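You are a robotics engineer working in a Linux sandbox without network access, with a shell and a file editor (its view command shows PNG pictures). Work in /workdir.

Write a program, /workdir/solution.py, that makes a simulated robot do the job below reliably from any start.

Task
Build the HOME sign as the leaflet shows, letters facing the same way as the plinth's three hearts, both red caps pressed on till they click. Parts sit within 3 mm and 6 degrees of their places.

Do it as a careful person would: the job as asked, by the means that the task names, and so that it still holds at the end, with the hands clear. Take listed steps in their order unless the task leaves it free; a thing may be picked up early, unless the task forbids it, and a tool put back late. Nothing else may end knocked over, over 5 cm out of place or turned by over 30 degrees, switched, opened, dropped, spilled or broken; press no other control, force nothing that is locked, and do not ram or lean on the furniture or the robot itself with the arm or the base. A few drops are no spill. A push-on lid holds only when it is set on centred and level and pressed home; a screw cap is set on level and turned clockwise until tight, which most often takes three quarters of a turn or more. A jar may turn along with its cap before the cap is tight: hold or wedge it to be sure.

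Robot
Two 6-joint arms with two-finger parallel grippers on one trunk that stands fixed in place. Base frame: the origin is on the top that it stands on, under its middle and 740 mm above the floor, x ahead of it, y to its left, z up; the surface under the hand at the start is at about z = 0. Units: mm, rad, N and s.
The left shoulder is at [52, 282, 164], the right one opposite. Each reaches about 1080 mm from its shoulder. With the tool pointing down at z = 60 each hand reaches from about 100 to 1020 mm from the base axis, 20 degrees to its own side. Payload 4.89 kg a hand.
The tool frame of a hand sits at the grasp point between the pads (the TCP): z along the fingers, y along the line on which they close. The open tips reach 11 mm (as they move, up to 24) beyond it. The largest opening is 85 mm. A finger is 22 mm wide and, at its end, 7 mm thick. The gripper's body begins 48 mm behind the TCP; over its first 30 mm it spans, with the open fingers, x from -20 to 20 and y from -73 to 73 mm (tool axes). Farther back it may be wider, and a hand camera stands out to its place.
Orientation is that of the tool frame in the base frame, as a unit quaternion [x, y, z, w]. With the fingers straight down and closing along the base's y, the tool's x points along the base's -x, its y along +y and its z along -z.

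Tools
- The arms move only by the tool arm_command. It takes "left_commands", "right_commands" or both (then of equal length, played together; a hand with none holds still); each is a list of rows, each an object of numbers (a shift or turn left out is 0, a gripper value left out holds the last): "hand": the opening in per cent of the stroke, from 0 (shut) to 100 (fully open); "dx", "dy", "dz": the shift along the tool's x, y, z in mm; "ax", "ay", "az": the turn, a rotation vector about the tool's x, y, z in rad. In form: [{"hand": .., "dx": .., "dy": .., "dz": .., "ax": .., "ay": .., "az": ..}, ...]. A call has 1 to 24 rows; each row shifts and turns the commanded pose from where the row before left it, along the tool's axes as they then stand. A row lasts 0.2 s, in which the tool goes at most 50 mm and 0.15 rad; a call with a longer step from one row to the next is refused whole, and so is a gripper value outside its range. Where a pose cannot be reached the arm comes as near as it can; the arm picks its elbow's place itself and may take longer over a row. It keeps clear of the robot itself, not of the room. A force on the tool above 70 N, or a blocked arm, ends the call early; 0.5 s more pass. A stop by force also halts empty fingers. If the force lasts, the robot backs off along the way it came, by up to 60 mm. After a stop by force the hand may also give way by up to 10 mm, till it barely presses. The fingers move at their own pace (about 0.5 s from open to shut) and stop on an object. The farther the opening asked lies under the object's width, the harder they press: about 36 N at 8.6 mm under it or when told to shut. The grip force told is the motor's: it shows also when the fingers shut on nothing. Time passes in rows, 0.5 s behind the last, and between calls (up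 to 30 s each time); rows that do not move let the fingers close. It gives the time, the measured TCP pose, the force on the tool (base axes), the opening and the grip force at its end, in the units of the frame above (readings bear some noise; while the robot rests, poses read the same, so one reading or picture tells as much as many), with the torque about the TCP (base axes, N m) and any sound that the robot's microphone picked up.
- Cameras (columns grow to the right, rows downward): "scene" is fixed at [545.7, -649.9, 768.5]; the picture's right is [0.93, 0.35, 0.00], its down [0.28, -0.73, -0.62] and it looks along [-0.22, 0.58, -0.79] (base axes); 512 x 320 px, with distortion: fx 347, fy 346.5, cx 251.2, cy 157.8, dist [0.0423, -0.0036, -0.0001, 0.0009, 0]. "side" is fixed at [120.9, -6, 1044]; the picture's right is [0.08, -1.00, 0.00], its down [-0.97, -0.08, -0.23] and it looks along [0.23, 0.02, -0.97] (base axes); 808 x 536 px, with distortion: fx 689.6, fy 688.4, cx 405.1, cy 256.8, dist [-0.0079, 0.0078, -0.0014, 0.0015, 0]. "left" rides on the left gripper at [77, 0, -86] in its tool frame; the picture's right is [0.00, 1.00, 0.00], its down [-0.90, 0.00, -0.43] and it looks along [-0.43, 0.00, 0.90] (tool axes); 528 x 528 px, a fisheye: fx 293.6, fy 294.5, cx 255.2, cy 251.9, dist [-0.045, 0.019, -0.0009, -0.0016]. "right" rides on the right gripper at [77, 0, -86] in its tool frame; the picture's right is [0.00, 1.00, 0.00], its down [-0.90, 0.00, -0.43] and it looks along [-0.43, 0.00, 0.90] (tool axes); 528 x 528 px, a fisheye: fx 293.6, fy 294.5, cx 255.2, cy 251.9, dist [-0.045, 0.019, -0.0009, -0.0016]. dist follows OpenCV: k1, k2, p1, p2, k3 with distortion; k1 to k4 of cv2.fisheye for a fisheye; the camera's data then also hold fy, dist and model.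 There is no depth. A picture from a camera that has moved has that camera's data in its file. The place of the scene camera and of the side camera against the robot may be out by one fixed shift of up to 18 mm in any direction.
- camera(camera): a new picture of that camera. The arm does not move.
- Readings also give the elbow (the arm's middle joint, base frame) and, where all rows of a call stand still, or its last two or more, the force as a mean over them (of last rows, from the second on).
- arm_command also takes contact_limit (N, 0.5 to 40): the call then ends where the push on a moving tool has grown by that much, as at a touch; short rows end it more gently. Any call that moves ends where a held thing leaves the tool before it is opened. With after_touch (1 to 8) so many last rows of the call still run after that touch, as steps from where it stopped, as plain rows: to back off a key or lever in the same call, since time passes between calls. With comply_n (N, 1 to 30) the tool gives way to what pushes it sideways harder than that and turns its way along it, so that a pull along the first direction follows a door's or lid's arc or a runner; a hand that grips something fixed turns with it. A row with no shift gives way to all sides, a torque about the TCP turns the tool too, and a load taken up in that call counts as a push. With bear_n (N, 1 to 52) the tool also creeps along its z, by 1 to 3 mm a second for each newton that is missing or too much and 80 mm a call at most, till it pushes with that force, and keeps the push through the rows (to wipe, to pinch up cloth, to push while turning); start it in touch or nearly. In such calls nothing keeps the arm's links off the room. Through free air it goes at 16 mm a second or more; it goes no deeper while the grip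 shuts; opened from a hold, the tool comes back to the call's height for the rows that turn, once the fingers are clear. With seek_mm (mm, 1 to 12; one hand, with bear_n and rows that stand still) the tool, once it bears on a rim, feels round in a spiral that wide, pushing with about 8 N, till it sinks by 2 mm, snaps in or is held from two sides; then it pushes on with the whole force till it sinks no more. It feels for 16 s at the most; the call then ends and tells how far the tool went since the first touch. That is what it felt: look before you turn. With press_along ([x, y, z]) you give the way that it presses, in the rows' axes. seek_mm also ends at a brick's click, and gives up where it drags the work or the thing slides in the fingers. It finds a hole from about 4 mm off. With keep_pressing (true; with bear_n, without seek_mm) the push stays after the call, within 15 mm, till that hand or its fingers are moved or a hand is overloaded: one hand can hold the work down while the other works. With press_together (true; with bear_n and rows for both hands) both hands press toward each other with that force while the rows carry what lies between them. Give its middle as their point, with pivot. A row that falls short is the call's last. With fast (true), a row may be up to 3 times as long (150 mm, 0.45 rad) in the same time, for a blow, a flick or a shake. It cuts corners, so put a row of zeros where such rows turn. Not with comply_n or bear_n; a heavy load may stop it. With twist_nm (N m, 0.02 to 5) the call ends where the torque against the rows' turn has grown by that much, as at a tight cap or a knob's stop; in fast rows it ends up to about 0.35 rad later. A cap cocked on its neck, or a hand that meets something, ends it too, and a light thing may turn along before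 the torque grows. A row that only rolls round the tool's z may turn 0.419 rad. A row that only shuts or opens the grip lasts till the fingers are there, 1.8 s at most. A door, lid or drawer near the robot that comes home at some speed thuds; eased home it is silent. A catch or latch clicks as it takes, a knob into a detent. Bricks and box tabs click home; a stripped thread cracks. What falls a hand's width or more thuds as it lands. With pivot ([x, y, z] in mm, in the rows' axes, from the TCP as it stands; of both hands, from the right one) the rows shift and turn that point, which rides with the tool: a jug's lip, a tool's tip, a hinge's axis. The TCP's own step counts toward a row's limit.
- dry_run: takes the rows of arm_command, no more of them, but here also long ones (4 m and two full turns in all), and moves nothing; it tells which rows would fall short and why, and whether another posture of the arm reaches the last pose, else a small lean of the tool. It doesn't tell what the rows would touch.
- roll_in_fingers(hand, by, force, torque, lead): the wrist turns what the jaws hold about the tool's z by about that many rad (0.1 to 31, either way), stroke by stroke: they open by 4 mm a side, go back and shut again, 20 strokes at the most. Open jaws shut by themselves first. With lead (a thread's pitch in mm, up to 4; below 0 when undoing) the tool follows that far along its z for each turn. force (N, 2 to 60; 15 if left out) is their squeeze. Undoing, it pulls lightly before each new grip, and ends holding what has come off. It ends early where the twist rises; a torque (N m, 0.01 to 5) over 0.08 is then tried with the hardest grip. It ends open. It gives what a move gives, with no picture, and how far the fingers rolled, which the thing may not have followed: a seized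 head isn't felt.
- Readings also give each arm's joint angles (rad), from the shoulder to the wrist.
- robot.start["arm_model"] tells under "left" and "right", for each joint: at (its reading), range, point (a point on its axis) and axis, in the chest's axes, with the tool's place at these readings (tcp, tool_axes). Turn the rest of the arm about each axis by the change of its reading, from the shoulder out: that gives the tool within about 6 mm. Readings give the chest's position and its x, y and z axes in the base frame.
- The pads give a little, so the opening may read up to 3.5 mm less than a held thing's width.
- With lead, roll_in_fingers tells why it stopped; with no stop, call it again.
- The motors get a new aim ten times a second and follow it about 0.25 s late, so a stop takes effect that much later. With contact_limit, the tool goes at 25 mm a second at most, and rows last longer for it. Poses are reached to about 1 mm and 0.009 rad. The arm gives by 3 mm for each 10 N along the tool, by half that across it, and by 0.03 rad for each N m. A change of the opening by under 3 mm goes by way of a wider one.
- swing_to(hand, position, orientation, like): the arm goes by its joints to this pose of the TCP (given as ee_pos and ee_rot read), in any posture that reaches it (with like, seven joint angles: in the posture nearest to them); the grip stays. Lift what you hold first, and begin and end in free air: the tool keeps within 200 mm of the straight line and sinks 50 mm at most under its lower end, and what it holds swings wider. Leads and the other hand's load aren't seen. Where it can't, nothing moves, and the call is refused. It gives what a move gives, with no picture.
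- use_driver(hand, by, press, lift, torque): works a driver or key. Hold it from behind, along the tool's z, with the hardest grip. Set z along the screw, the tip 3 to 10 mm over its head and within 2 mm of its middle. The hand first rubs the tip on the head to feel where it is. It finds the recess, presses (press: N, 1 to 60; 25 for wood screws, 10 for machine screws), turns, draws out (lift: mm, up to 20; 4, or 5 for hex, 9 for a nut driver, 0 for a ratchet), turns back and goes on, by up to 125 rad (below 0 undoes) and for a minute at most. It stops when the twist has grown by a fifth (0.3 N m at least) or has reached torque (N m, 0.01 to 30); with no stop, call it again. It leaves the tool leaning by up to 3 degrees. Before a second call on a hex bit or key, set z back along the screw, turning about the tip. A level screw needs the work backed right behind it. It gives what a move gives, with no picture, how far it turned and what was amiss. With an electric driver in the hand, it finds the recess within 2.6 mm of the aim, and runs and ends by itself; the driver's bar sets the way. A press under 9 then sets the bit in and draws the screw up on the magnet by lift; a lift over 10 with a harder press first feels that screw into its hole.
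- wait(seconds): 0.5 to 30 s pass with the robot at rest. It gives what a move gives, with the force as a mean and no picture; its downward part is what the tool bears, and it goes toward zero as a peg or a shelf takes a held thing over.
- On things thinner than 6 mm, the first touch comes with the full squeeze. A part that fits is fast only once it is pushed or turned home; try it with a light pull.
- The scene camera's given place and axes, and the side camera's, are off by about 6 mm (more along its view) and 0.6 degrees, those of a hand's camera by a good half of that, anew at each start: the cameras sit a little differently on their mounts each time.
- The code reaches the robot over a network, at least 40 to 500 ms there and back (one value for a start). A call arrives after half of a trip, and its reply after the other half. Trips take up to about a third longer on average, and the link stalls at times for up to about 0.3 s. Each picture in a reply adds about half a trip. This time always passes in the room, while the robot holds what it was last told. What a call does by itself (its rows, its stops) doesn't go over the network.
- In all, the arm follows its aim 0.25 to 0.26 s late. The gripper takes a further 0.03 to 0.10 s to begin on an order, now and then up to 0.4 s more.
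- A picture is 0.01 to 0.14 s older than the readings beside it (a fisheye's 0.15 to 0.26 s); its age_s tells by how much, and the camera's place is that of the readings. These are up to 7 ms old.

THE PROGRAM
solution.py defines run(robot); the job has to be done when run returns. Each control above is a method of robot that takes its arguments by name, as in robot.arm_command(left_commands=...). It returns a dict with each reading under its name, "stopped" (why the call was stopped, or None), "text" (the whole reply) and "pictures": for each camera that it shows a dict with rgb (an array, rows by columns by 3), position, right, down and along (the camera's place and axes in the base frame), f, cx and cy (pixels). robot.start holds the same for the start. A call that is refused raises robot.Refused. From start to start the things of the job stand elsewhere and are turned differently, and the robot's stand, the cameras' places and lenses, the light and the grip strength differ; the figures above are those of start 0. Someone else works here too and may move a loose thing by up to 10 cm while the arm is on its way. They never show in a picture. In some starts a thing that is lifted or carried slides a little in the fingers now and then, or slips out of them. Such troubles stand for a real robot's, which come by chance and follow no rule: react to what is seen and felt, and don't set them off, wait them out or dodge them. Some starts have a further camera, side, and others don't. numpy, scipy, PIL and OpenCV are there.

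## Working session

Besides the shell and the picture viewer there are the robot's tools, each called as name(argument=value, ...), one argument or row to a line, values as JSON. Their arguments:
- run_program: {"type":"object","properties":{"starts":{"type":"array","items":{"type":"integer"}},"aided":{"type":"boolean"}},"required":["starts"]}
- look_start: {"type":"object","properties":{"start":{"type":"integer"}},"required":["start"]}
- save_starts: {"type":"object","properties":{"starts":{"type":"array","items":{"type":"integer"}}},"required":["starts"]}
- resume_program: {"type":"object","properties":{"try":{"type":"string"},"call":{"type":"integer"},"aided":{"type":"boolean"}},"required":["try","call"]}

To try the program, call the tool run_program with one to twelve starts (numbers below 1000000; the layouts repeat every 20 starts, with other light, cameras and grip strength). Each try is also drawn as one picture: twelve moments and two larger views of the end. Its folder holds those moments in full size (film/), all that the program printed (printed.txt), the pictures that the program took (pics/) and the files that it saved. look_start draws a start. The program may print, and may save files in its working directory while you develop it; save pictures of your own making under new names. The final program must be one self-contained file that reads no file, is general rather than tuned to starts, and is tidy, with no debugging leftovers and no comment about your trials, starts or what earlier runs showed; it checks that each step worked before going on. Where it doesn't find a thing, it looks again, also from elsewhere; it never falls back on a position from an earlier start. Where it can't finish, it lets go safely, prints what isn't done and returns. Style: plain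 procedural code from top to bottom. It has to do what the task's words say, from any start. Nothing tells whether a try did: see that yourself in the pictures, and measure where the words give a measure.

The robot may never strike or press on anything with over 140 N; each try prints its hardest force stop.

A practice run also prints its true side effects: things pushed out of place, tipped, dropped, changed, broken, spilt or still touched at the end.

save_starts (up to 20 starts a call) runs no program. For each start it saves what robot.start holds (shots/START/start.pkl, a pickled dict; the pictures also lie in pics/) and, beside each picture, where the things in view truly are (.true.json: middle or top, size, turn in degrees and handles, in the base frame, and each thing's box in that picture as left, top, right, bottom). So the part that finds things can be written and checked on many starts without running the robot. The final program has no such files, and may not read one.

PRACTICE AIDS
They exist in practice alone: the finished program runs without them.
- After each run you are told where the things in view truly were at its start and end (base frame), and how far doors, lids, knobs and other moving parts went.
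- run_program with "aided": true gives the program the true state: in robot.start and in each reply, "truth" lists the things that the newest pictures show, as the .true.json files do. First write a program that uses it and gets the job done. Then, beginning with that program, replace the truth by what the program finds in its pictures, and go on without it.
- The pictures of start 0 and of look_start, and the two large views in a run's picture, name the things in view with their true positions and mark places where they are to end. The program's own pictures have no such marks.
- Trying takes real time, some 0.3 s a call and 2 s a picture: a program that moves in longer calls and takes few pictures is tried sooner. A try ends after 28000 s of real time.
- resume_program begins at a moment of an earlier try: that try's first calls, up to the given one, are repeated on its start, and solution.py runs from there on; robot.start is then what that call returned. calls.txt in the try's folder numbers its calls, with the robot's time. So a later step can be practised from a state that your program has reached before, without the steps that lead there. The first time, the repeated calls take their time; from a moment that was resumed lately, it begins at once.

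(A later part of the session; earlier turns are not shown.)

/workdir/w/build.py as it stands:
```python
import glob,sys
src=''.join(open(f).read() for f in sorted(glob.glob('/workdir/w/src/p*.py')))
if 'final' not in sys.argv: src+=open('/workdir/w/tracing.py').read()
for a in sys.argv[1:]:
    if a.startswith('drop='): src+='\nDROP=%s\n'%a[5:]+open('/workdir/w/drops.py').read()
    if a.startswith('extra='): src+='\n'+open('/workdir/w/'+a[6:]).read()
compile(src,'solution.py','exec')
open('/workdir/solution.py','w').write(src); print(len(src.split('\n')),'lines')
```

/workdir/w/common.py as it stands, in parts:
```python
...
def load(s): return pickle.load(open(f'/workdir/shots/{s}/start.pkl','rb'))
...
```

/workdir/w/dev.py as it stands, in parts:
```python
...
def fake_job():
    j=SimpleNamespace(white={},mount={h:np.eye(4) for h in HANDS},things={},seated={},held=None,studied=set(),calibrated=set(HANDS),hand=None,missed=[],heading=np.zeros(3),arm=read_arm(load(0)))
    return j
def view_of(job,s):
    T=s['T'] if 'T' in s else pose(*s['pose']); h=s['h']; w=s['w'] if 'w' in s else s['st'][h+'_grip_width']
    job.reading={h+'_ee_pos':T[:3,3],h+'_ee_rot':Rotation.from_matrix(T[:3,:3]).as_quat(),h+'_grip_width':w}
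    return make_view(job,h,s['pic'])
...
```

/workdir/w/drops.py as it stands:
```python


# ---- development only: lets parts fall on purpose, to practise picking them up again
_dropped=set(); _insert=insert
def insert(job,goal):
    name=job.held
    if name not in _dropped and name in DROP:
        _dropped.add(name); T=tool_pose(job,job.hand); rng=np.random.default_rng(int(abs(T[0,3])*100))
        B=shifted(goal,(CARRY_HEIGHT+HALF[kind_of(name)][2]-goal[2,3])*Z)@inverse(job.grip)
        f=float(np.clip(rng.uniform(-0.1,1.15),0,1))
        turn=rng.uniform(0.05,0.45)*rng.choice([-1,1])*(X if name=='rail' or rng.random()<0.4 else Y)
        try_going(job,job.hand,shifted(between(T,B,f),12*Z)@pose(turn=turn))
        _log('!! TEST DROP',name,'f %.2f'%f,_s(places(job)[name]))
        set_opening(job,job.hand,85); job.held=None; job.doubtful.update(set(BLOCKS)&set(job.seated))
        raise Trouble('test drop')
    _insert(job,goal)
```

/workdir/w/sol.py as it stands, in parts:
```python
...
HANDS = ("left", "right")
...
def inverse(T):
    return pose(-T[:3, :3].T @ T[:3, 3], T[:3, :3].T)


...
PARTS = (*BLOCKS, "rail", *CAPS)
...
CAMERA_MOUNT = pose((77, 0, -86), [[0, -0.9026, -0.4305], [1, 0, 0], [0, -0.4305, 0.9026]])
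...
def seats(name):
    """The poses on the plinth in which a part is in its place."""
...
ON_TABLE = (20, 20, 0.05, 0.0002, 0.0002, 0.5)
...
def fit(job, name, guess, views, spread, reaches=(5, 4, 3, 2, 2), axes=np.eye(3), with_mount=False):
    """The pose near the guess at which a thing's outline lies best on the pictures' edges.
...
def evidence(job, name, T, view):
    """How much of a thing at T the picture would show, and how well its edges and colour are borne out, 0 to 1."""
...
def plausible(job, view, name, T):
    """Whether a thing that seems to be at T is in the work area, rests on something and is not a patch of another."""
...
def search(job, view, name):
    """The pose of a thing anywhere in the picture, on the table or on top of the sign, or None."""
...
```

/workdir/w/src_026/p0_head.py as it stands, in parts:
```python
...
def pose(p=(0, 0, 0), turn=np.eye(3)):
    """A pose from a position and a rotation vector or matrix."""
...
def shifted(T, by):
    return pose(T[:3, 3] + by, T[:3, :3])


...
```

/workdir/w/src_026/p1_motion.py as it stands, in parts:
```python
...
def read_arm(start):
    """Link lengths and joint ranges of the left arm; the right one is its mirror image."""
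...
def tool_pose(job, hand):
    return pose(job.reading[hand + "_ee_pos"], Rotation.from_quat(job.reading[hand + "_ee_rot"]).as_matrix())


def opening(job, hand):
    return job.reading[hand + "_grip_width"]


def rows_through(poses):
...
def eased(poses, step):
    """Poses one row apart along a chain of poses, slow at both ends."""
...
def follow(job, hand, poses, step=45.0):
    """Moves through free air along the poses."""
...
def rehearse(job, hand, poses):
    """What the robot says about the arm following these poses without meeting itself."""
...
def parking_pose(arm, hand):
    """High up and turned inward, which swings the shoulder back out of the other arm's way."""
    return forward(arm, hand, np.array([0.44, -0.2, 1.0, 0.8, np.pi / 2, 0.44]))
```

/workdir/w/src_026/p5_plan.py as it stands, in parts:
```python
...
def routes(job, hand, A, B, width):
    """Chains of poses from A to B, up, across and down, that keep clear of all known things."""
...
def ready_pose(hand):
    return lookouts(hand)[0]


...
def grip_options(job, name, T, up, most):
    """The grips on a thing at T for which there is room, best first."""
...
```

View /workdir/runs/026_start193/film.png

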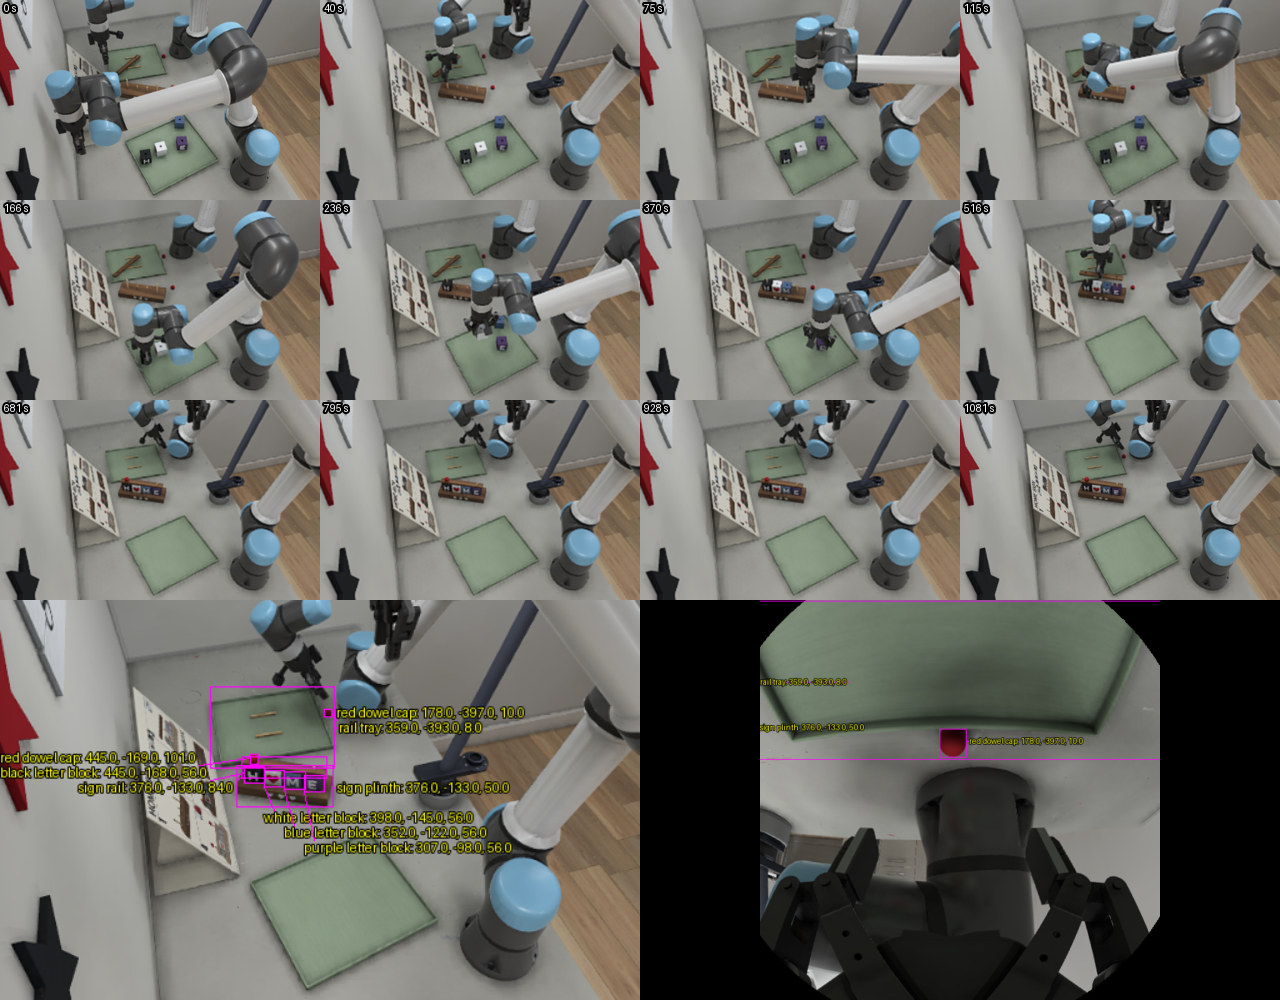

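```bash
cd /workdir; sed -n '380,402p' runs/026_start193/calls.txt | tr '\n' ';'; cat w/probe.py | head -30; cat > w/ask.py <<'EOF'

def run(robot):
    np.set_printoptions(suppress=True, precision=2, linewidth=200)
    job = SimpleNamespace(robot=robot, reading=robot.wait(seconds=0.5), clicked=False)
    T = tool_pose(job, "right")
    print(T, job.reading["right_joint angles"], opening(job, "right"))
    for label, by in (("up40", 40 * Z), ("up120", 120 * Z), ("x30", 30 * X), ("x30 up", 30 * X + 100 * Z), ("x60 up", 60 * X + 100 * Z)):
        print(label, robot.dry_run(right_commands=rows_through(eased([T, shifted(T, by)], 25)))["text"][:420].replace("\n", " "))
EOF
python3 w/build.py final extra=ask.py
```

```text
380 646.1 s arm_command;381 647.7 s arm_command;382 648.9 s wait;383 649.2 s camera;384 652.1 s arm_command;385 653.2 s arm_command;386 654.4 s arm_command;387 656.5 s arm_command;388 657.9 s arm_command;389 659.6 s arm_command;390 661.8 s wait;391 663.1 s arm_command;392 663.6 s dry_run;393 664.1 s dry_run;394 664.6 s dry_run;395 665.1 s dry_run;396 665.5 s dry_run;397 666.0 s dry_run;398 666.5 s dry_run;399 666.9 s dry_run;400 667.4 s dry_run;401 667.8 s dry_run;402 668.3 s dry_run;
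def run(robot):
    job = SimpleNamespace(robot=robot, reading=robot.start, arm=read_arm(robot.start), hand="right", clicked=False, held=None)
    follow(job,"left",[ready_pose("left")]); follow(job, "left", [parking_pose(job.arm, "left")])
    follow(job,"right",[ready_pose("right")])
    import re
    base=job.arm.base*(1,-1,1)
    out=open('probe.txt','w')
    print(job.arm,file=out)
    for head in (0.0,0.9):
      follow(job,"right",[pointing_down((base[0]+400*np.cos(head),base[1]+400*np.sin(head),330),head)])
      for z in (15,60,120,200):
        for lean,side in ((0,0),(0.3,0),(-0.3,0),(0.6,0),(-0.6,0),(0,0.4),(0,-0.4)):
            rs=np.linspace(400,170,24)
            ps=[pointing_down((base[0]+r*np.cos(head),base[1]+r*np.sin(head),z),head,lean)@pose(turn=side*X) for r in rs]
            t=robot.dry_run(right_commands=rows_through([tool_pose(job,'right')]+ps))['text']
            m=re.search(r'\(row (\d+): ([^;]*);',t)
            if m:
                k=int(m.group(1))-1
                q=[joints(job.arm,'right',ps[j],-0.01) for j in (max(k-1,0),k)]
                print(head,z,lean,side,'r',rs[k].round(),m.group(2),[None if x is None else x.round(2).tolist() for x in q],file=out,flush=True)
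            else: print(head,z,lean,side,'ok',joints(job.arm,'right',ps[-1],-0.01),file=out,flush=True)
1727 lines
```

View /workdir/runs/026_start203/film.png

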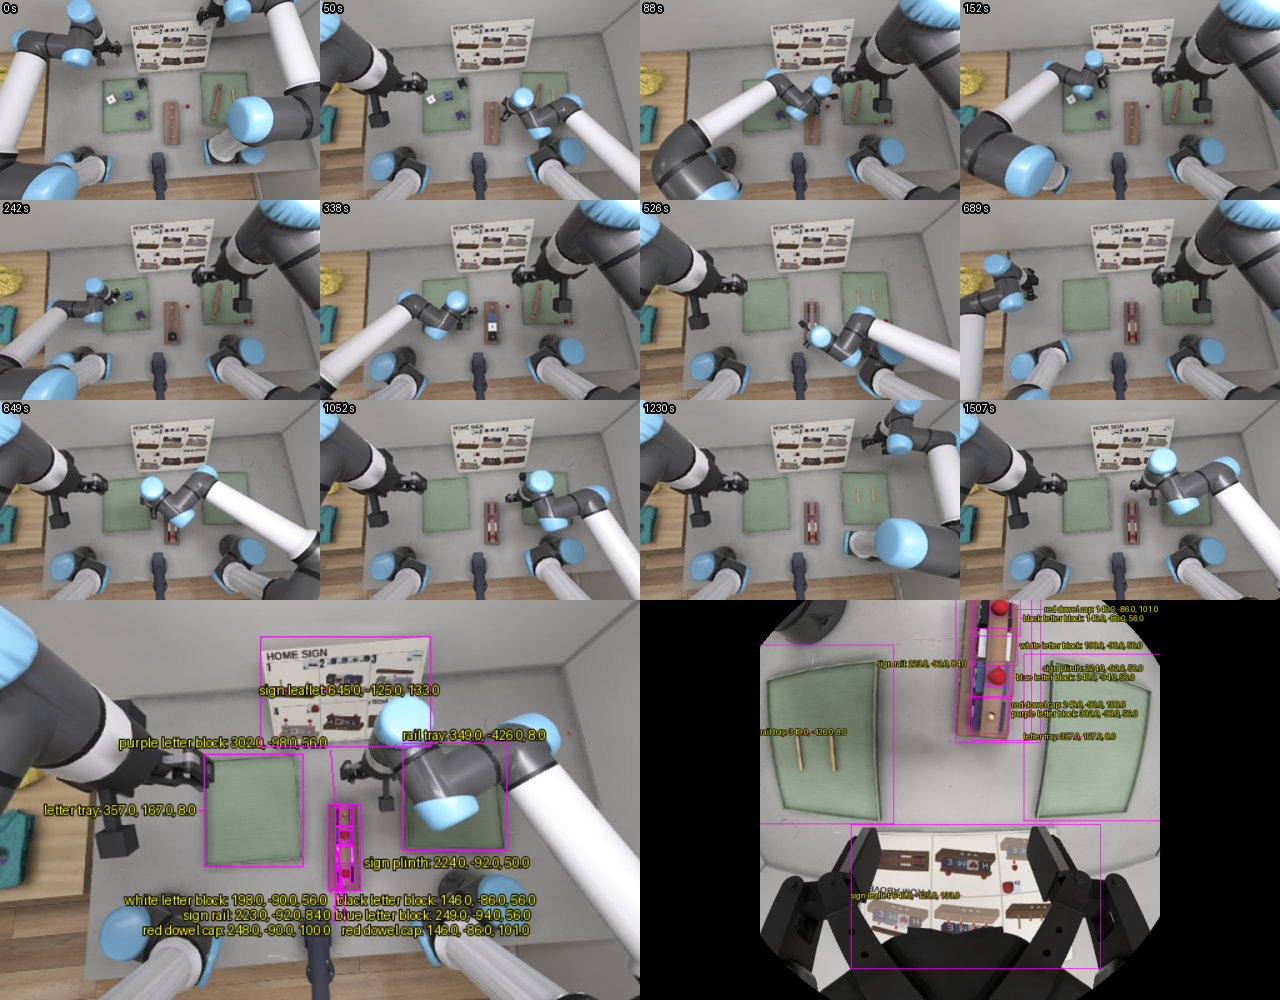

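resume_program(
  try="026_start193",
  call=388,
)

```text
start 193: the program ran to its end; ended at 636 s after 6 calls; force stops 0; side effects: none; picture: runs/027_start193/film.png
truly, at the start (base frame, mm): sign plinth middle [376.0, -133.0, 50.0], turned 153.0 degrees; black letter block middle [455.0, 245.0, 27.0], turned 174.0 degrees; white letter block middle [383.0, 226.0, 27.0], turned 90.0 degrees; blue letter block middle [257.0, 112.0, 27.0], turned -19.0 degrees; purple letter block middle [286.0, 224.0, 27.0], turned 169.0 degrees; sign rail middle [411.0, -365.0, 18.0], turned -143.0 degrees; red dowel cap middle [209.0, -134.0, 10.0], turned 136.0 degrees; red dowel cap middle [179.0, -399.0, 10.0], turned 7.0 degrees; sign leaflet middle [638.0, -105.0, 133.0], turned -90.0 degrees; rail tray middle [359.0, -393.0, 8.0], turned -92.0 degrees; letter tray middle [339.0, 235.0, 8.0], turned -78.0 degrees
truly, at the end (base frame, mm): sign plinth middle [421.0, -94.0, 50.0], turned 158.0 degrees; black letter block middle [492.0, -124.0, 56.0], turned 156.0 degrees; white letter block middle [444.0, -104.0, 56.0], turned 157.0 degrees; blue letter block middle [313.0, 131.0, 27.0], turned -21.0 degrees; purple letter block middle [349.0, -65.0, 56.0], turned 158.0 degrees; sign rail middle [417.0, -372.0, 15.0], turned -143.0 degrees; red dowel cap middle [205.0, -131.0, 10.0], turned 133.0 degrees; red dowel cap middle [179.0, -399.0, 10.0], turned 7.0 degrees; rail tray middle [359.0, -393.0, 8.0], turned -92.0 degrees; sign leaflet middle [644.0, -103.0, 133.0], turned -90.0 degrees; letter tray middle [339.0, 235.0, 8.0], turned -78.0 degrees
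[[   0.84   -0.05   -0.54  128.2 ]
 [  -0.04   -1.      0.03 -419.5 ]
 [  -0.54   -0.01   -0.84  269.  ]
 [   0.      0.      0.      1.  ]] [-0.782, -0.881, 0.0, 2.241, 0.915, 1.932, 2.491] 0.0
up40 every row is in reach
up120 every row is in reach
x30 every row is in reach
x30 up every row is in reach
x60 up every row is in reach
```

```bash
cd /workdir; cat w/src/p4_find.py
```

```text
# ---------------------------------------------------------------- finding and measuring

# How far a thing may be from a guess, in x, y, z and in turns about them.
ON_TABLE = (20, 20, 0.05, 0.0002, 0.0002, 0.5)
UPRIGHT = (20, 20, 2, 0.01, 0.01, 0.5)
ANYHOW = (20, 20, 10, 0.3, 0.3, 0.5)
ROUGHLY = (20, 20, 6, 0.012, 0.012, 0.5)   # as seen by a camera that is not calibrated yet
IN_PLACE = (0.5, 0.5, 0.05, 0.0002, 0.0002, 0.005)
LEAST_COLOUR = {"plinth": 0.3, "tray": 0.4, "block": 0.15, "rail": 0.5, "cap": 0.5}


def edge_matches(job, view, name, T, reach):
    """Pairs the visible outline of a thing at T with the picture's edges that lie within reach pixels of it."""
    camera = camera_pose(job, view)
    points, ways, contour = outline(kind_of(name), apply(inverse(T), camera[:3, 3]))
    pixels = project(view.lens, camera, apply(T, points))
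    tangent = unit(project(view.lens, camera, apply(T, points + 0.5 * ways)) - pixels)
    normal = tangent[:, ::-1] * (1, -1)
    offsets = np.arange(-reach - 1, reach + 1.01, 0.25)
    across = pixels[:, None] + offsets[:, None] * normal[:, None]
    image = view.greenness if name in TRAYS else view.rgb   # a rim has many edges side by side, but only one of colour
    profile = sum(sample(image, across + s * tangent[:, None], cv2.INTER_CUBIC) for s in (-0.8, 0.8)) / 2
    slope = np.linalg.norm(profile[:, 4:] - profile[:, :-4], axis=2)
    before, here, after, offsets = slope[:, :-4], slope[:, 2:-2], slope[:, 4:], offsets[4:-4]
    peaks = (here >= slope[:, 1:-3]) & (here > slope[:, 3:-1]) & (here > 3)
    best = np.arange(len(points)), np.argmax(peaks * np.sqrt(here) * np.exp(-(offsets / reach) ** 2), axis=1)
    curve = np.minimum(before[best] - 2 * here[best] + after[best], -1e-6)
    offset = offsets[best[1]] + np.clip(0.25 * (before[best] - after[best]) / curve, -0.3, 0.3)
    seen = visible(job, view, apply(T, points), name)
    strength = seen * peaks[best] * ramp(here[best], 2, 8)
    inward = np.sign(((project(view.lens, camera, T[:3, 3]) - pixels) * normal).sum(1))[:, None] * normal
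    colour = sample(view.colours[COLOUR[name]], pixels[:, None] + [[2.5], [-2.5]] * inward[:, None])
    return SimpleNamespace(points=points, pixels=pixels, normal=normal, offset=offset, strength=strength, seen=seen,
                           contour=contour, colour=(colour[:, 0] - colour[:, 1])[seen & contour])


def nudged(T, by, axes):
    """A pose shifted and turned about its own origin, along the given axes."""
    return pose(T[:3, 3] + axes @ by[:3], pose(turn=axes @ by[3:])[:3, :3] @ T[:3, :3])


def fit(job, name, guess, views, spread, reaches=(5, 4, 3, 2, 2), axes=np.eye(3), with_mount=False):
    """The pose near the guess at which a thing's outline lies best on the pictures' edges.

    If with_mount is set, the place of the camera on its hand is corrected as well.
    """
    T, hand = guess, views[0].hand
    steps = np.diag([0.01] * 3 + [1e-4] * 3)
    for reach in reaches:
        slopes, offsets, strengths = [], [], []
        for view in views:
            match, camera = edge_matches(job, view, name, T, reach), camera_pose(job, view)
            trials = [(nudged(T, step, axes), camera) for step in steps]
            trials += [(T, camera @ pose(step[:3], step[3:])) for step in steps if with_mount]
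            moves = [project(view.lens, C, apply(P, match.points)) - match.pixels for P, C in trials]
            slopes.append((np.array(moves) * match.normal).sum(2).T / np.resize(steps.diagonal(), len(trials)))
            offsets.append(match.offset)
            strengths.append(match.strength)
        slopes, offsets, strengths = np.vstack(slopes), np.concatenate(offsets), np.concatenate(strengths)
        off = [*(T[:3, 3] - guess[:3, 3]) @ axes, *rotation_vector(T[:3, :3] @ guess[:3, :3].T) @ axes]
        allowed = np.array(spread, float)
        if with_mount:
            off += [*job.mount[hand][:3, 3], *rotation_vector(job.mount[hand][:3, :3])]
            allowed = np.append(allowed, [4] * 3 + [0.01] * 3)
        change = np.zeros(len(off))
        for _ in range(4):
            weights = 2 * strengths / (1 + ((offsets - slopes @ change) / (0.12 * reach ** 1.5)) ** 2) / reach
            prior = 1 / (allowed ** 2 + (off + change) ** 2 / 9)
            weighted = slopes.T * weights
            change = np.linalg.solve(weighted @ slopes + np.diag(prior), weighted @ offsets - prior * off)
        T = nudged(T, change[:6], axes)
        if with_mount:
            job.mount[hand] = job.mount[hand] @ pose(change[6:9], change[9:])
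    return T


def evidence(job, name, T, view):
    """How much of a thing at T the picture would show, and how well its edges and colour are borne out, 0 to 1."""
    match = edge_matches(job, view, name, T, 2)
    borne_out = match.strength * ramp(np.abs(match.offset), 1.4, 0.5)
    return SimpleNamespace(shown=match.seen.mean(), edges=borne_out.sum() / max(match.seen.sum(), 10),
                           colour=match.colour.sum() / max(len(match.colour), 5),
                           hole=(name in CAPS) * borne_out[~match.contour].sum() / 16)


def merit(job, name, T, views):
    found = [evidence(job, name, T, view) for view in views]
    scores = [e.edges + 0.5 * e.colour + 0.15 * e.hole for e in found]
    return np.average(scores, weights=[e.shown + 0.01 for e in found])


def levelled(T):
    ahead = max(T[:3, 0], T[:3, 1] * 0.5, key=lambda axis: np.hypot(axis[0], axis[1]))
    return pose(T[:3, 3], np.arctan2(ahead[1], ahead[0]) * Z)


def fit_any_tilt(job, name, guess, views):
    """Like fit, for a thing that may lean on something or have fallen over."""
    kind = kind_of(name)
    tilts = {"block": [0.35 * X, 0.35 * Y, -0.35 * X, -0.35 * Y],
             "rail": [a * X + b * Y for a in (-0.4, 0, 0.4, np.pi / 2) for b in (-0.12, 0, 0.12)],
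             "cap": [a * axis for a in (1.6, 2.3) for axis in circle(np.arange(8) * np.pi / 4)] + [np.pi * X]}
    flat = fit(job, name, levelled(guess), views, UPRIGHT, (7, 5, 3, 2, 2))
    starts = [guess, flat] + [flat @ pose(turn=tilt) for tilt in tilts.get(kind, [])]
    options = [fit(job, name, start, views, ANYHOW, (7, 5, 4, 3, 2, 2)) for start in starts]
    best = max(options, key=lambda T: merit(job, name, T, views))
    if merit(job, name, flat, views) > merit(job, name, best, views) - 0.03:
        best = flat
    if kind == "cap":   # it is round: keep its x axis level
        best = best @ pose(turn=-np.arctan2(best[2, 0], best[2, 1]) * Z)
    return best


def marking(name, points):
    """Where letter, hearts and holes make a thing's faces lighter (+1) or darker (-1)."""
    half, (pen, lines) = HALF[kind_of(name)], STROKES[name]
    flat, drawn = points[:, [0, 2]], np.zeros(len(points))
    for line in lines:
        for a, b in zip(np.array(line), np.array(line)[1:]):
            nearest = a + np.clip((flat - a) @ (b - a) / ((b - a) @ (b - a)), 0, 1)[:, None] * (b - a)
            drawn = np.maximum(drawn, ramp(np.linalg.norm(flat - nearest, axis=1), pen / 2 + 1.5, pen / 2 - 1.5))
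    drawn *= (points[:, 1] < 0.5 - half[1]) * (-1 if COLOUR[name] == "white" else 1)
    holes = (np.abs(points[:, 2]) > half[2] - 0.5) * ramp(np.hypot(points[:, 0], points[:, 1]), 6, 3.5)
    return drawn - (name in BLOCKS) * holes


def read_faces(job, name, T, views):
    """The pose turned so that the letter, or the hearts, stand upright on its -y face; and how clear that is."""
    half = HALF[kind_of(name)]
    turns = Rotation.create_group("O" if name in BLOCKS else "C2").as_matrix()
    costs = np.array([4.0 * (T[2, :3] @ turn[:, 2] < 0.7) for turn in turns])
    if name == "plinth":   # where its hearts are hidden, it faces about as it did before
        costs += [10 * (job.heading @ T[:3, :3] @ turn[:, 0] < -0.7) for turn in turns]
    for view, axis, sign in itertools.product(views, range(3) if name in BLOCKS else [1], (-1, 1)):
        camera = camera_pose(job, view)
        steps = [np.arange(4 - size, size - 3, 2) for size in np.minimum(half, 44)]
        steps[axis] = [sign * half[axis]]
        points = np.array(list(itertools.product(*steps)))
        facing = sign * unit(camera[:3, 3] - apply(T, points.mean(0))) @ T[:3, axis]
        points = points[visible(job, view, apply(T, points), name)]
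        if facing < 0.25 or len(points) < 150:
            continue
        shade = np.log(sample(view.rgb, project(view.lens, camera, apply(T, points))[None])[0].min(1) + 15)
        shade = np.clip(shade - shade.mean(), -0.4, 0.4)
        weight = 4 * (facing - 0.15) * len(points)
        costs += [weight * np.var(shade - 0.5 * marking(name, points @ turn)) for turn in turns]
    best = turns[np.argmin(costs)]
    alike = [best] + [best @ np.diag([-1, 1, -1])] * (name == "H block")
    others = [cost for cost, turn in zip(costs, turns) if not any(np.allclose(turn, same) for same in alike)]
    return T @ pose(turn=best), min(others) - costs.min()


def colour_scores(job, view, name, image, spots):
    """For rows of x, y, z and yaw: how well the thing's top is filled with its colour, and its surroundings aren't."""
    half, camera = HALF[kind_of(name)], camera_pose(job, view)
    normals = np.repeat([X, Y, -X, -Y], 5, axis=0)
    border = (normals + np.cross(Z, normals) * np.tile(np.linspace(-0.8, 0.8, 5), 4)[:, None]) * half
    if kind_of(name) == "cap":
        border, half = unit(border) * half, half * (1, 1, 0.2)
    cos, sin = np.cos(spots[:, 3:]), np.sin(spots[:, 3:])

    def placed(points):
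        x, y, z = np.moveaxis(points, -1, 0)
        return spots[:, None, :3] + np.stack([cos * x - sin * y, sin * x + cos * y, z + 0 * cos], axis=-1)

    facing = ((camera[:3, 3] - placed(border)) * (placed(normals) - spots[:, None, :3])).sum(2) > 0
    inner = placed(np.vstack([border - 3 * normals, 0.5 * border[1::2]]) + half[2] * Z)
    outer = placed(border + 4 * normals + np.where(facing, -half[2], half[2])[..., None] * Z)
    inner, outer = (sample(image, project(view.lens, camera, points)).mean(1) for points in (inner, outer))
    shown = np.minimum(inner[:, 1], outer[:, 1])
    return (inner[:, 0] / (inner[:, 1] + 0.05) - outer[:, 0] / (outer[:, 1] + 0.05)) * shown ** 0.3


def colour_search(job, view, name, height):
    """The likeliest upright pose of a thing with its middle at this height, from its colour alone, or None."""
    kind, camera, colour = kind_of(name), camera_pose(job, view), view.colours[COLOUR[name]]
    rows, columns = np.mgrid[2:colour.shape[0]:4, 2:colour.shape[1]:4]
    pixels = np.column_stack([columns.ravel(), rows.ravel()])
    points = onto_plane(view.lens, camera, pixels, height)
    free = np.linalg.norm(points - camera[:3, 3], axis=1) < 1.9 * (camera[2, 3] - height)
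    for other in TRAYS if kind == "tray" else ():
        if other in job.things:
            free &= ~behind(camera[:3, 3], points, [(job.things[other], HALF[kind])], 15)
    seeds = free & (colour[rows, columns].ravel() > 0.5)
    if seeds.sum() < 5 or visible(job, view, points[seeds], name, 3).sum() < 5:
        return None
    free &= visible(job, view, points, name, 3)
    known = cv2.resize(free.reshape(rows.shape).astype(np.float32), colour.shape[::-1]) * view.lit
    image = np.dstack([colour * known, known])
    step = max(3, HALF[kind][1] / 6)
    patches = onto_plane(view.lens, camera, pixels[seeds & free], height + HALF[kind][2] / 2)
    cells = step * np.unique(np.round(patches[:, :2] / step), axis=0)
    yaws = {"cap": [0], "block": np.arange(6) * np.pi / 12}.get(kind, np.arange(24) * np.pi / 24)
    random = np.random.default_rng(0)
    spots = [(*cell, height, yaw) for cell in random.permutation(cells)[:1000] for yaw in yaws]
    spots = random.permutation(spots)[:6000]
    for scale in (1.5, 1, 0.5, 0.25):
        best = spots[np.argsort(-colour_scores(job, view, name, image, spots))[:20]]
        scatter = scale * random.normal(size=(25 * len(best), 4)) * (step, step, 0, 0.07)
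        spots = np.vstack([best, np.repeat(best, 25, axis=0) + scatter])
    scores = colour_scores(job, view, name, image, spots)
    x, y, z, yaw = spots[np.argmax(scores)]
    return pose((x, y, z), yaw * Z) if scores.max() > 0.35 else None


def contrast(job, views, points, across):
    """How clearly the pictures show an edge through each point, 0 to 1, with the given step leading across it."""
    total, count = np.zeros(points.shape[:2]), np.zeros(points.shape[:2])
    for view in views:
        camera = camera_pose(job, view)
        first, second = (sample(view.rgb, project(view.lens, camera, points + s * across)) for s in (-1, 1))
        seen = sample(view.lit, project(view.lens, camera, points), cv2.INTER_NEAREST) > 0
        seen &= np.minimum(first.max(2), second.max(2)) > 70
        total += seen * ramp(np.linalg.norm(first - second, axis=2), 4, 25)
        count += seen
    return total / (count + 0.3)


def find_leaflet(job, views):
    """The pose of the leaflet's foot, from its lower edge and its two sides, or None."""
    xs, ys = np.arange(300, 800, 2.0), np.arange(-700, 700, 10.0)
    feet = []
    for yaw in np.radians(np.arange(-8, 8.1, 1)):
        grid = apply(pose(turn=yaw * Z), xs[:, None, None] * X + ys[:, None] * Y)
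        edges = contrast(job, views, grid, 2 * X)
        lines = cv2.blur(edges, (int(LEAFLET_WIDTH / 10), 1), borderType=cv2.BORDER_CONSTANT)
        feet += [(line.max(), x, yaw, line) for x, line in zip(xs, lines)]
    fine, half = np.arange(-700, 700, 2.0), int(LEAFLET_WIDTH / 4)
    best, found = 0.5, None
    for _, x, yaw, line in sorted(feet, key=lambda foot: -foot[0])[:40]:
        foot = pose(turn=yaw * Z) @ pose(x * X)
        grid = apply(foot @ pose(turn=-LEAFLET_SLOPE * Y), fine[:, None, None] * Y + np.arange(5, 200, 10)[:, None] * X)
        sides = contrast(job, views, grid, 2 * Y).mean(1)
        scores = (np.interp(fine, ys, line)[half:-half] + sides[:-2 * half] + sides[2 * half:]) / 3
        if scores.max() > best:
            best, found = scores.max(), foot @ pose(fine[half + np.argmax(scores)] * Y)
    return found


def work_area(job):
    """The lowest and highest x and y to which the arms may go: near the robot and the kit, where no wall can be."""
    low, high = extent(ROBOT_BODY[:1] + [(T, HALF["tray"]) for name, T in job.things.items() if name in TRAYS])
    return np.array([-350, min(low[1] - 220, -560)]), np.array([900, max(high[1] + 220, 560)])


def plausible(job, view, name, T):
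    """Whether a thing that seems to be at T is in the work area, rests on something and is not a patch of another."""
    low, high = work_area(job)
    own, known = solids(name, T)[:1], places(job)
    others = [b for other, P in known.items() if other != name for b in solids(other, P)]
    underside, eye = extent(own)[0][2], camera_pose(job, view)[:3, 3]
    alike = {"cap": ("heart block", *CAPS), "rail": ("plinth",)}.get(kind_of(name), ())
    doubles = [solids(other, known[other])[0] for other in alike if other != name and other in known]
    if doubles and behind(eye, [T[:3, 3] + 45 * unit(T[:3, 3] - eye)], doubles, 2)[0]:
        return False
    in_area = name in TRAYS or np.all(T[:2, 3] > low + 60) and np.all(T[:2, 3] < high - 60)
    return in_area and underside > -12 and (underside < 20 or gaps(own, others).min() < 5)


def confirmed(job, view, name, T):
    found, least_edges = evidence(job, name, T, view), 0.5 if name in TRAYS else 0.62
    return found.shown > 0.5 and found.edges > least_edges and found.colour > LEAST_COLOUR[kind_of(name)]


def search(job, view, name):
    """The pose of a thing anywhere in the picture, on the table or on top of the sign, or None."""
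    spread = UPRIGHT if name in PARTS else ON_TABLE if name in TRAYS or view.hand in job.calibrated else ROUGHLY
    for rise in (0, 32, 76) if name in PARTS and name not in job.things else (0,):
        guess = colour_search(job, view, name, REST_HEIGHT[kind_of(name)] + rise)
        if guess is not None:
            T = fit(job, name, guess, [view], spread, (5, 4, 3, 2, 2) if name in PARTS else (8, 6, 4, 3, 2, 2))
            if name in PARTS and evidence(job, name, T, view).edges < 0.7:
                T = fit_any_tilt(job, name, T, [view])
            if confirmed(job, view, name, T) and plausible(job, view, name, T):
                return T
    return None


def still_there(job, view, name):
    """Whether the picture bears out a known thing's place, corrected if need be; forgets one that is clearly gone."""
    old = job.things[name]
    before = evidence(job, name, old, view)
    if before.shown > 0.3 and before.edges > 0.65 and name not in TRAYS:
        return True
    T = fit(job, name, old, [view], UPRIGHT if name in PARTS else ON_TABLE, (9, 6, 4, 3, 2, 2))
    if confirmed(job, view, name, T):
        job.things[name] = T
        return True
    if before.shown > 0.8 and before.edges < 0.4 and before.colour < 0.1:
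        del job.things[name]
        job.studied.discard(name)
        return False
    return name in TRAYS or before.colour > 0.3


def take_stock(job, view):
    """Brings the known places up to date. A camera that is not calibrated yet only looks for the large things."""
    exact = view.hand in job.calibrated
    for name in (*TRAYS, "plinth", *PARTS * exact):
        if name == job.held or name in job.seated:
            continue
        if name in job.things and (still_there(job, view, name) if exact else name in TRAYS):
            continue
        T = search(job, view, name)
        if T is not None and (name not in job.things or apart(T, job.things[name])[0] < 150):
            job.things[name] = T
            job.studied.discard(name)
```

```bash
cd /workdir; python3 - <<'EOF'
import json,glob
f=sorted(glob.glob('runs/026_start193/pics/*right.json'))[-1]; print(f); print({k:v for k,v in json.load(open(f)).items() if k in('position','along','right')})
EOF
cat > w/ask.py <<'EOF'

def run(robot):
    np.set_printoptions(suppress=True, precision=2, linewidth=200)
    job = SimpleNamespace(robot=robot, reading=robot.start, arm=read_arm(robot.start), hand="right", clicked=False,
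                          things={}, seated={}, held=None, missed=[])
    follow(job, "left", [ready_pose("left")]); follow(job, "left", [parking_pose(job.arm, "left")])
    follow(job, "right", [ready_pose("right")])
    T = pose((179, -399, 10.5))
    job.things = {"leaflet": pose((541, -105, 0)), "second tray": pose((359, -393, 8), np.radians(-92) * Z), "second cap": T}
    seen = set()
    for plan in itertools.islice(grip_options(job, "second cap", T, Z, 1.0), 200):
        key = tuple(plan.tool[:3, 2].round(1)) + (plan.tool[2, 0] > 0,)
        if plan.hand != "right" or key in seen:
            continue
        seen.add(key)
        back = plan.tool @ pose(-50 * Z)
        for poses in itertools.islice(routes(job, "right", tool_pose(job, "right"), back, 30), 1):
            way = [tool_pose(job, "right"), *poses, plan.tool]
            out = [rehearse(job, "right", eased(way + more, 45)) for more in
                   ([], [shifted(plan.tool, 134 * Z)], [shifted(plan.tool, 30 * Z), shifted(back, 100 * Z)])]
            print(plan.tool[:3, 3], plan.tool[:3, 2], plan.tool[2, 0] > 0, plan.depth, [t.partition("(row")[2][:70] or "ok" for t in out])
        if len(seen) > 11:
            break
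EOF
python3 w/build.py final extra=ask.py
```

```text
runs/026_start193/pics/431_right.json
{'position': [321.6, -405.8, 102.4], 'right': [-0.0571, -0.9983, 0.002], 'along': [-0.8429, 0.0471, -0.536]}
1742 lines
```

run_program(
  starts=[193],
  aided=true,
)

```text
start 193: the program ran to its end; ended at 15 s after 18 calls; force stops 0; side effects: none; picture: runs/028_start193/film.png
truly, at the start (base frame, mm): sign plinth middle [376.0, -133.0, 50.0], turned 153.0 degrees; black letter block middle [455.0, 245.0, 27.0], turned 174.0 degrees; white letter block middle [383.0, 226.0, 27.0], turned 90.0 degrees; blue letter block middle [257.0, 112.0, 27.0], turned -19.0 degrees; purple letter block middle [286.0, 224.0, 27.0], turned 169.0 degrees; sign rail middle [411.0, -365.0, 18.0], turned -143.0 degrees; red dowel cap middle [209.0, -134.0, 10.0], turned 136.0 degrees; red dowel cap middle [179.0, -399.0, 10.0], turned 7.0 degrees; sign leaflet middle [638.0, -105.0, 133.0], turned -90.0 degrees; rail tray middle [359.0, -393.0, 8.0], turned -92.0 degrees; letter tray middle [339.0, 235.0, 8.0], turned -78.0 degrees
truly, at the end (base frame, mm): sign plinth middle [376.0, -133.0, 50.0], turned 153.0 degrees; black letter block middle [455.0, 245.0, 27.0], turned 174.0 degrees; white letter block middle [383.0, 226.0, 27.0], turned 90.0 degrees; blue letter block middle [257.0, 112.0, 27.0], turned -19.0 degrees; purple letter block middle [286.0, 224.0, 27.0], turned 169.0 degrees; sign rail middle [411.0, -365.0, 18.0], turned -143.0 degrees; red dowel cap middle [209.0, -134.0, 10.0], turned 136.0 degrees; red dowel cap middle [179.0, -399.0, 10.0], turned 7.0 degrees; sign leaflet middle [638.0, -105.0, 133.0], turned -90.0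 degrees; rail tray middle [359.0, -393.0, 8.0], turned -92.0 degrees
[ 185.43 -399.     28.34] [-0.53  0.   -0.85] False 6 ['ok', " 23: the arm would meet the robot's body; short by 74.0 mm and 0.0 rad", 'ok']
[ 187.85 -399.     27.27] [-0.64  0.   -0.77] True 6 ['ok', " 16: the arm would meet the robot's body; short by 28.0 mm and 0.0 rad", 'ok']
[ 187.85 -399.     27.27] [-0.64  0.   -0.77] False 6 ['ok', " 23: the arm would meet the robot's body; short by 26.0 mm and 0.0 rad", 'ok']
[ 186.24 -400.94   30.04] [-0.51  0.14 -0.85] False 4 ['ok', " 22: the arm would meet the robot's body; short by 42.0 mm and 0.0 rad", " 23: the arm would meet the robot's body; short by 47.0 mm and 0.0 rad"]
[ 191.58 -399.     27.21] [-0.74  0.   -0.67] True 4 ['ok', 'ok', 'ok']
```

```bash
cd /workdir/w; sed -n '1,200p' src/p3_view.py | sed -n '/^def camera_pose/,$p'; ls ../runs/026_start203/pics | wc -l; ls ../runs/026_start203/pics | tail -4; cat $(ls ../runs/026_start203/pics/*.json | tail -1) | tr -d ' \n' | cut -c1-500
```

```text
def camera_pose(job, view):
    return view.given @ job.mount[view.hand]


def distorted(lens, angle):
    return angle * np.polyval([*lens["dist"][3::-1], 1], angle * angle)


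def project(lens, camera, points):
    """Pixels of points in a fisheye picture."""
    local = (points - camera[:3, 3]) @ camera[:3, :3]
    off_axis = np.maximum(np.hypot(local[..., 0], local[..., 1]), 1e-9)
    scale = distorted(lens, np.minimum(np.arctan2(off_axis, local[..., 2]), 1.5)) / off_axis
    return local[..., :2] * scale[..., None] * (lens["f"], lens["fy"]) + (lens["cx"], lens["cy"])


def onto_plane(lens, camera, pixels, height):
    """Where the rays through these pixels meet a level plane."""
    flat = (pixels - (lens["cx"], lens["cy"])) / (lens["f"], lens["fy"])
    angles = np.linspace(0, 1.5, 200)
    angle = np.interp(np.linalg.norm(flat, axis=1), distorted(lens, angles), angles)
    rays = np.column_stack([unit(flat) * np.sin(angle)[:, None], np.cos(angle)]) @ camera[:3, :3].T
    return camera[:3, 3] + rays * ((height - camera[2, 3]) / np.minimum(rays[:, 2], -0.01))[:, None]


def sample(image, pixels, method=cv2.INTER_LINEAR):
    """The image's values at a table of pixels."""
    return cv2.remap(image, pixels.astype(np.float32), None, method)


def places(job):
    """The poses of all things whose place is known: lying about, seated on the plinth or held."""
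    known = dict(job.things)
    if "plinth" in known:
        known.update({name: known["plinth"] @ T for name, T in job.seated.items()})
    if job.held:
        known[job.held] = tool_pose(job, job.hand) @ job.grip
    return known


def visible(job, view, points, name=None, grow=1.5):
    """Which points show in the picture: inside it, and not behind the fingers or a known thing other than name."""
    camera = camera_pose(job, view)
    boxes = view.fingers + ROBOT_BODY
    for other, T in places(job).items():
        if other != name and kind_of(other) != "tray":
            boxes += solids(other, T)
    inside = sample(view.lit, project(view.lens, camera, points)[None], cv2.INTER_NEAREST)[0] > 0
    return inside & ~behind(camera[:3, 3], points, boxes, grow)
362
993_right.json
993_right.png
998_right.json
998_right.png
{"position":[374.9,-188.3,316.7],"right":[0.1348,-0.9909,-0.0036],"down":[-0.896,-0.1234,0.4265],"along":[-0.4231,-0.0542,-0.9045],"f":293.6,"cx":255.2,"cy":251.9,"fy":294.5,"dist":[-0.045,0.019,-0.0009,-0.0016],"model":"fisheye","age_s":0.193}
```

```bash
cd /workdir/w; sed -n '1,/^def camera_pose/p' src/p3_view.py | sed -n '/^def make_view/,$p'; cat > t31.py <<'EOF'
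from dev import *
import sol, json
from PIL import Image
def pics(run):
    out=[]
    for f in sorted(glob.glob(f'/workdir/runs/{run}/pics/*.json'),key=lambda f:int(f.split('/')[-1].split('_')[0])):
        h=f.split('_')[-1][:-5]
        if h not in HANDS: continue
        d=json.load(open(f)); d['rgb']=np.array(Image.open(f[:-4]+'png').convert('RGB'))
        C=pose(d['position'],Rotation.from_matrix(np.column_stack([d['right'],d['down'],d['along']])).as_matrix())
        out.append(dict(h=h,pic=d,T=C@inverse(CAMERA_MOUNT),w=85,n=int(f.split('/')[-1].split('_')[0])))
    return out
if __name__=='__main__':
    S=pics('026_start203'); job=fake_job(); job.views={}
    P=pose((223.6,-92.2,19),np.radians(-4.4)*Z)
    job.things={'plinth':P}
    early=[view_of(job,s) for s in S[:26]]
    for h in HANDS:
        V=[v for v in early if v.hand==h and evidence(job,'plinth',P,v).shown>0.8 and np.linalg.norm(v.given[:3,3]-P[:3,3])<300]
        P=fit(job,'plinth',P,V,ON_TABLE,(9,7,5,4,3,2,2),with_mount=True); print(h,len(V),P[:3,3],[round(evidence(job,'plinth',P,v).edges,2) for v in V])
    job.things={'plinth':P}; job.seated={n:seats(n)[0] for n in PARTS[:-1]}
    name='second cap'; true=pose((248,-90,100.5)); tot=ok=0
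    for s in S[-110::3]:
        v=view_of(job,s); e=evidence(job,name,true,v)
        if e.shown<0.5: continue
        T=search(job,v,name); tot+=1; ok+=T is not None
        print(s['n'],s['h'],'dist %.0f'%np.linalg.norm(v.given[:3,3]-true[:3,3]),'true: %.2f %.2f %.2f'%(e.shown,e.edges,e.colour),plausible(job,v,name,true),None if T is None else (T[:3,3]-true[:3,3],round(T[2,2],2)))
    print(ok,tot)
EOF
python3 t31.py
```

```text
def make_view(job, hand, shot):
    """A hand camera's picture, freed of its colour cast, with all that is needed to measure in it."""
    axes = np.column_stack([shot["right"], shot["down"], shot["along"]])
    rgb = cv2.GaussianBlur(np.asarray(shot["rgb"], np.float32), (0, 0), 0.6)
    if hand not in job.white:
        job.white[hand] = white_balance(rgb)
    lit = cv2.erode((cv2.blur(rgb.max(2), (5, 5)) > 12).astype(np.uint8), np.ones((9, 9), np.uint8))
    lit = cv2.fillConvexPoly(np.zeros_like(lit), cv2.convexHull(cv2.findNonZero(lit)), 1)
    lit = cv2.erode(lit, np.ones((7, 7), np.uint8), borderValue=0)
    rgb = rgb / job.white[hand]
    level = np.percentile(rgb[:rgb.shape[0] // 2, :, 1][lit[:rgb.shape[0] // 2] > 0], 65)
    rgb = rgb * np.float32(150 / level)
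    return SimpleNamespace(hand=hand, given=pose(shot["position"], Rotation.from_matrix(axes).as_matrix()),
                           lens=shot, rgb=rgb, lit=lit, colours=colour_maps(rgb), greenness=greenness(rgb),
                           fingers=finger_solids(tool_pose(job, hand), opening(job, hand)))


def white_balance(rgb):
    """The colour cast of a picture that shows mostly the grey table."""
    pixels = rgb[:rgb.shape[0] // 2:3, ::3].reshape(-1, 3)
    pixels = pixels[(pixels.min(1) > 40) & (pixels.max(1) < 245)]
    tint = np.log(pixels[:, [0, 2]] / pixels[:, [1]])
    tint = tint[(np.abs(tint[:, 0] - tint[:, 1]) < 0.4) & (np.abs(tint.sum(1)) < 0.5)]
    tint = tint[tint.sum(1) > np.percentile(tint.sum(1), 85) - 0.15]   # leaves out the green trays
    red, blue = np.exp(np.median(tint, axis=0))
    return np.array([red, 1, blue], np.float32)


def ramp(values, zero, one):
    return np.clip((values - zero) / (one - zero), 0, 1)


def greenness(rgb):
    logs = np.log(cv2.GaussianBlur(rgb, (0, 0), 0.8) + 8)
    return 60 * ramp(logs[..., [1]] - logs[..., [0, 2]], 0.01, 0.13)


def colour_maps(rgb):
    """For each colour of the kit, how much each pixel looks like it, from 0 to 1."""
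    logs = np.log(cv2.GaussianBlur(rgb, (0, 0), 0.6) + 8)
    red, blue, light = logs[..., 0] - logs[..., 1], logs[..., 2] - logs[..., 1], logs.max(2) - np.float32(np.log(158))
    cool = cv2.GaussianBlur(blue - red, (0, 0), 1.0)   # the white block is a little bluer than the table
    white = ramp(cool, 0.025, 0.05) * ramp(cool, 0.17, 0.12) * ramp(light, -0.65, -0.4) + ramp(light, 0.35, 0.45)
    red_paint = ramp(red, 0.45, 0.75)
    return {"green": ramp(red, -0.03, -0.07) * ramp(blue, -0.02, -0.06),
            "brown": ramp(red, 0.04, 0.09) * ramp(blue, -0.01, -0.06) * ramp(red, 0.7, 0.5),
            "blue": ramp(red, -0.06, -0.12) * ramp(blue, 0.08, 0.14),
            "purple": ramp(red, -0.06, 0.0) * ramp(blue, 0.16, 0.26) * ramp(red - blue, 0.15, 0.0),
            "red": red_paint,
            "black": ramp(light, -0.5, -0.75) * ramp(np.abs(red), 0.17, 0.1) * ramp(np.abs(blue - 0.06), 0.2, 0.13),
            "white": np.minimum(1, white * ramp(np.abs(red), 0.09, 0.06) + 0.6 * red_paint)}   # with its heart


def camera_pose(job, view):
left 9 [223.41 -91.34  19.  ] [np.float64(0.91), np.float64(0.9), np.float64(0.85), np.float64(0.93), np.float64(0.83), np.float64(0.94), np.float64(0.39), np.float64(0.46), np.float64(0.85)]
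right 6 [222.89 -91.37  19.  ] [np.float64(0.88), np.float64(0.9), np.float64(0.79), np.float64(0.9), np.float64(0.84), np.float64(0.9)]
455 right dist 292 true: 0.58 0.53 0.89 True None
505 right dist 224 true: 0.62 0.41 0.55 True None
549 right dist 410 true: 0.60 0.50 0.87 True (array([-16.45, 108.84, -87.45]), np.float64(1.0))
565 left dist 225 true: 0.62 0.40 0.49 True None
658 right dist 410 true: 0.60 0.41 0.84 True None
675 right dist 292 true: 0.58 0.63 0.90 True (array([477.39,  82.51, -86.01]), np.float64(-0.11))
724 right dist 221 true: 0.62 0.41 0.49 True None
767 right dist 410 true: 0.60 0.51 0.86 True (array([-15.73, 108.31, -87.48]), np.float64(1.0))
784 left dist 224 true: 0.58 0.35 0.48 True None
864 left dist 374 true: 0.62 0.52 0.79 True None
877 left dist 277 true: 0.60 0.36 0.55 True None
896 right dist 279 true: 0.60 0.32 0.56 True None
910 right dist 269 true: 0.60 0.48 0.82 True None
924 right dist 242 true: 0.60 0.79 0.86 True None
940 right dist 292 true: 0.58 0.62 0.91 True (array([477.03,  82.31, -85.53]), np.float64(-0.11))
989 right dist 222 true: 0.62 0.42 0.51 True None
4 16
```

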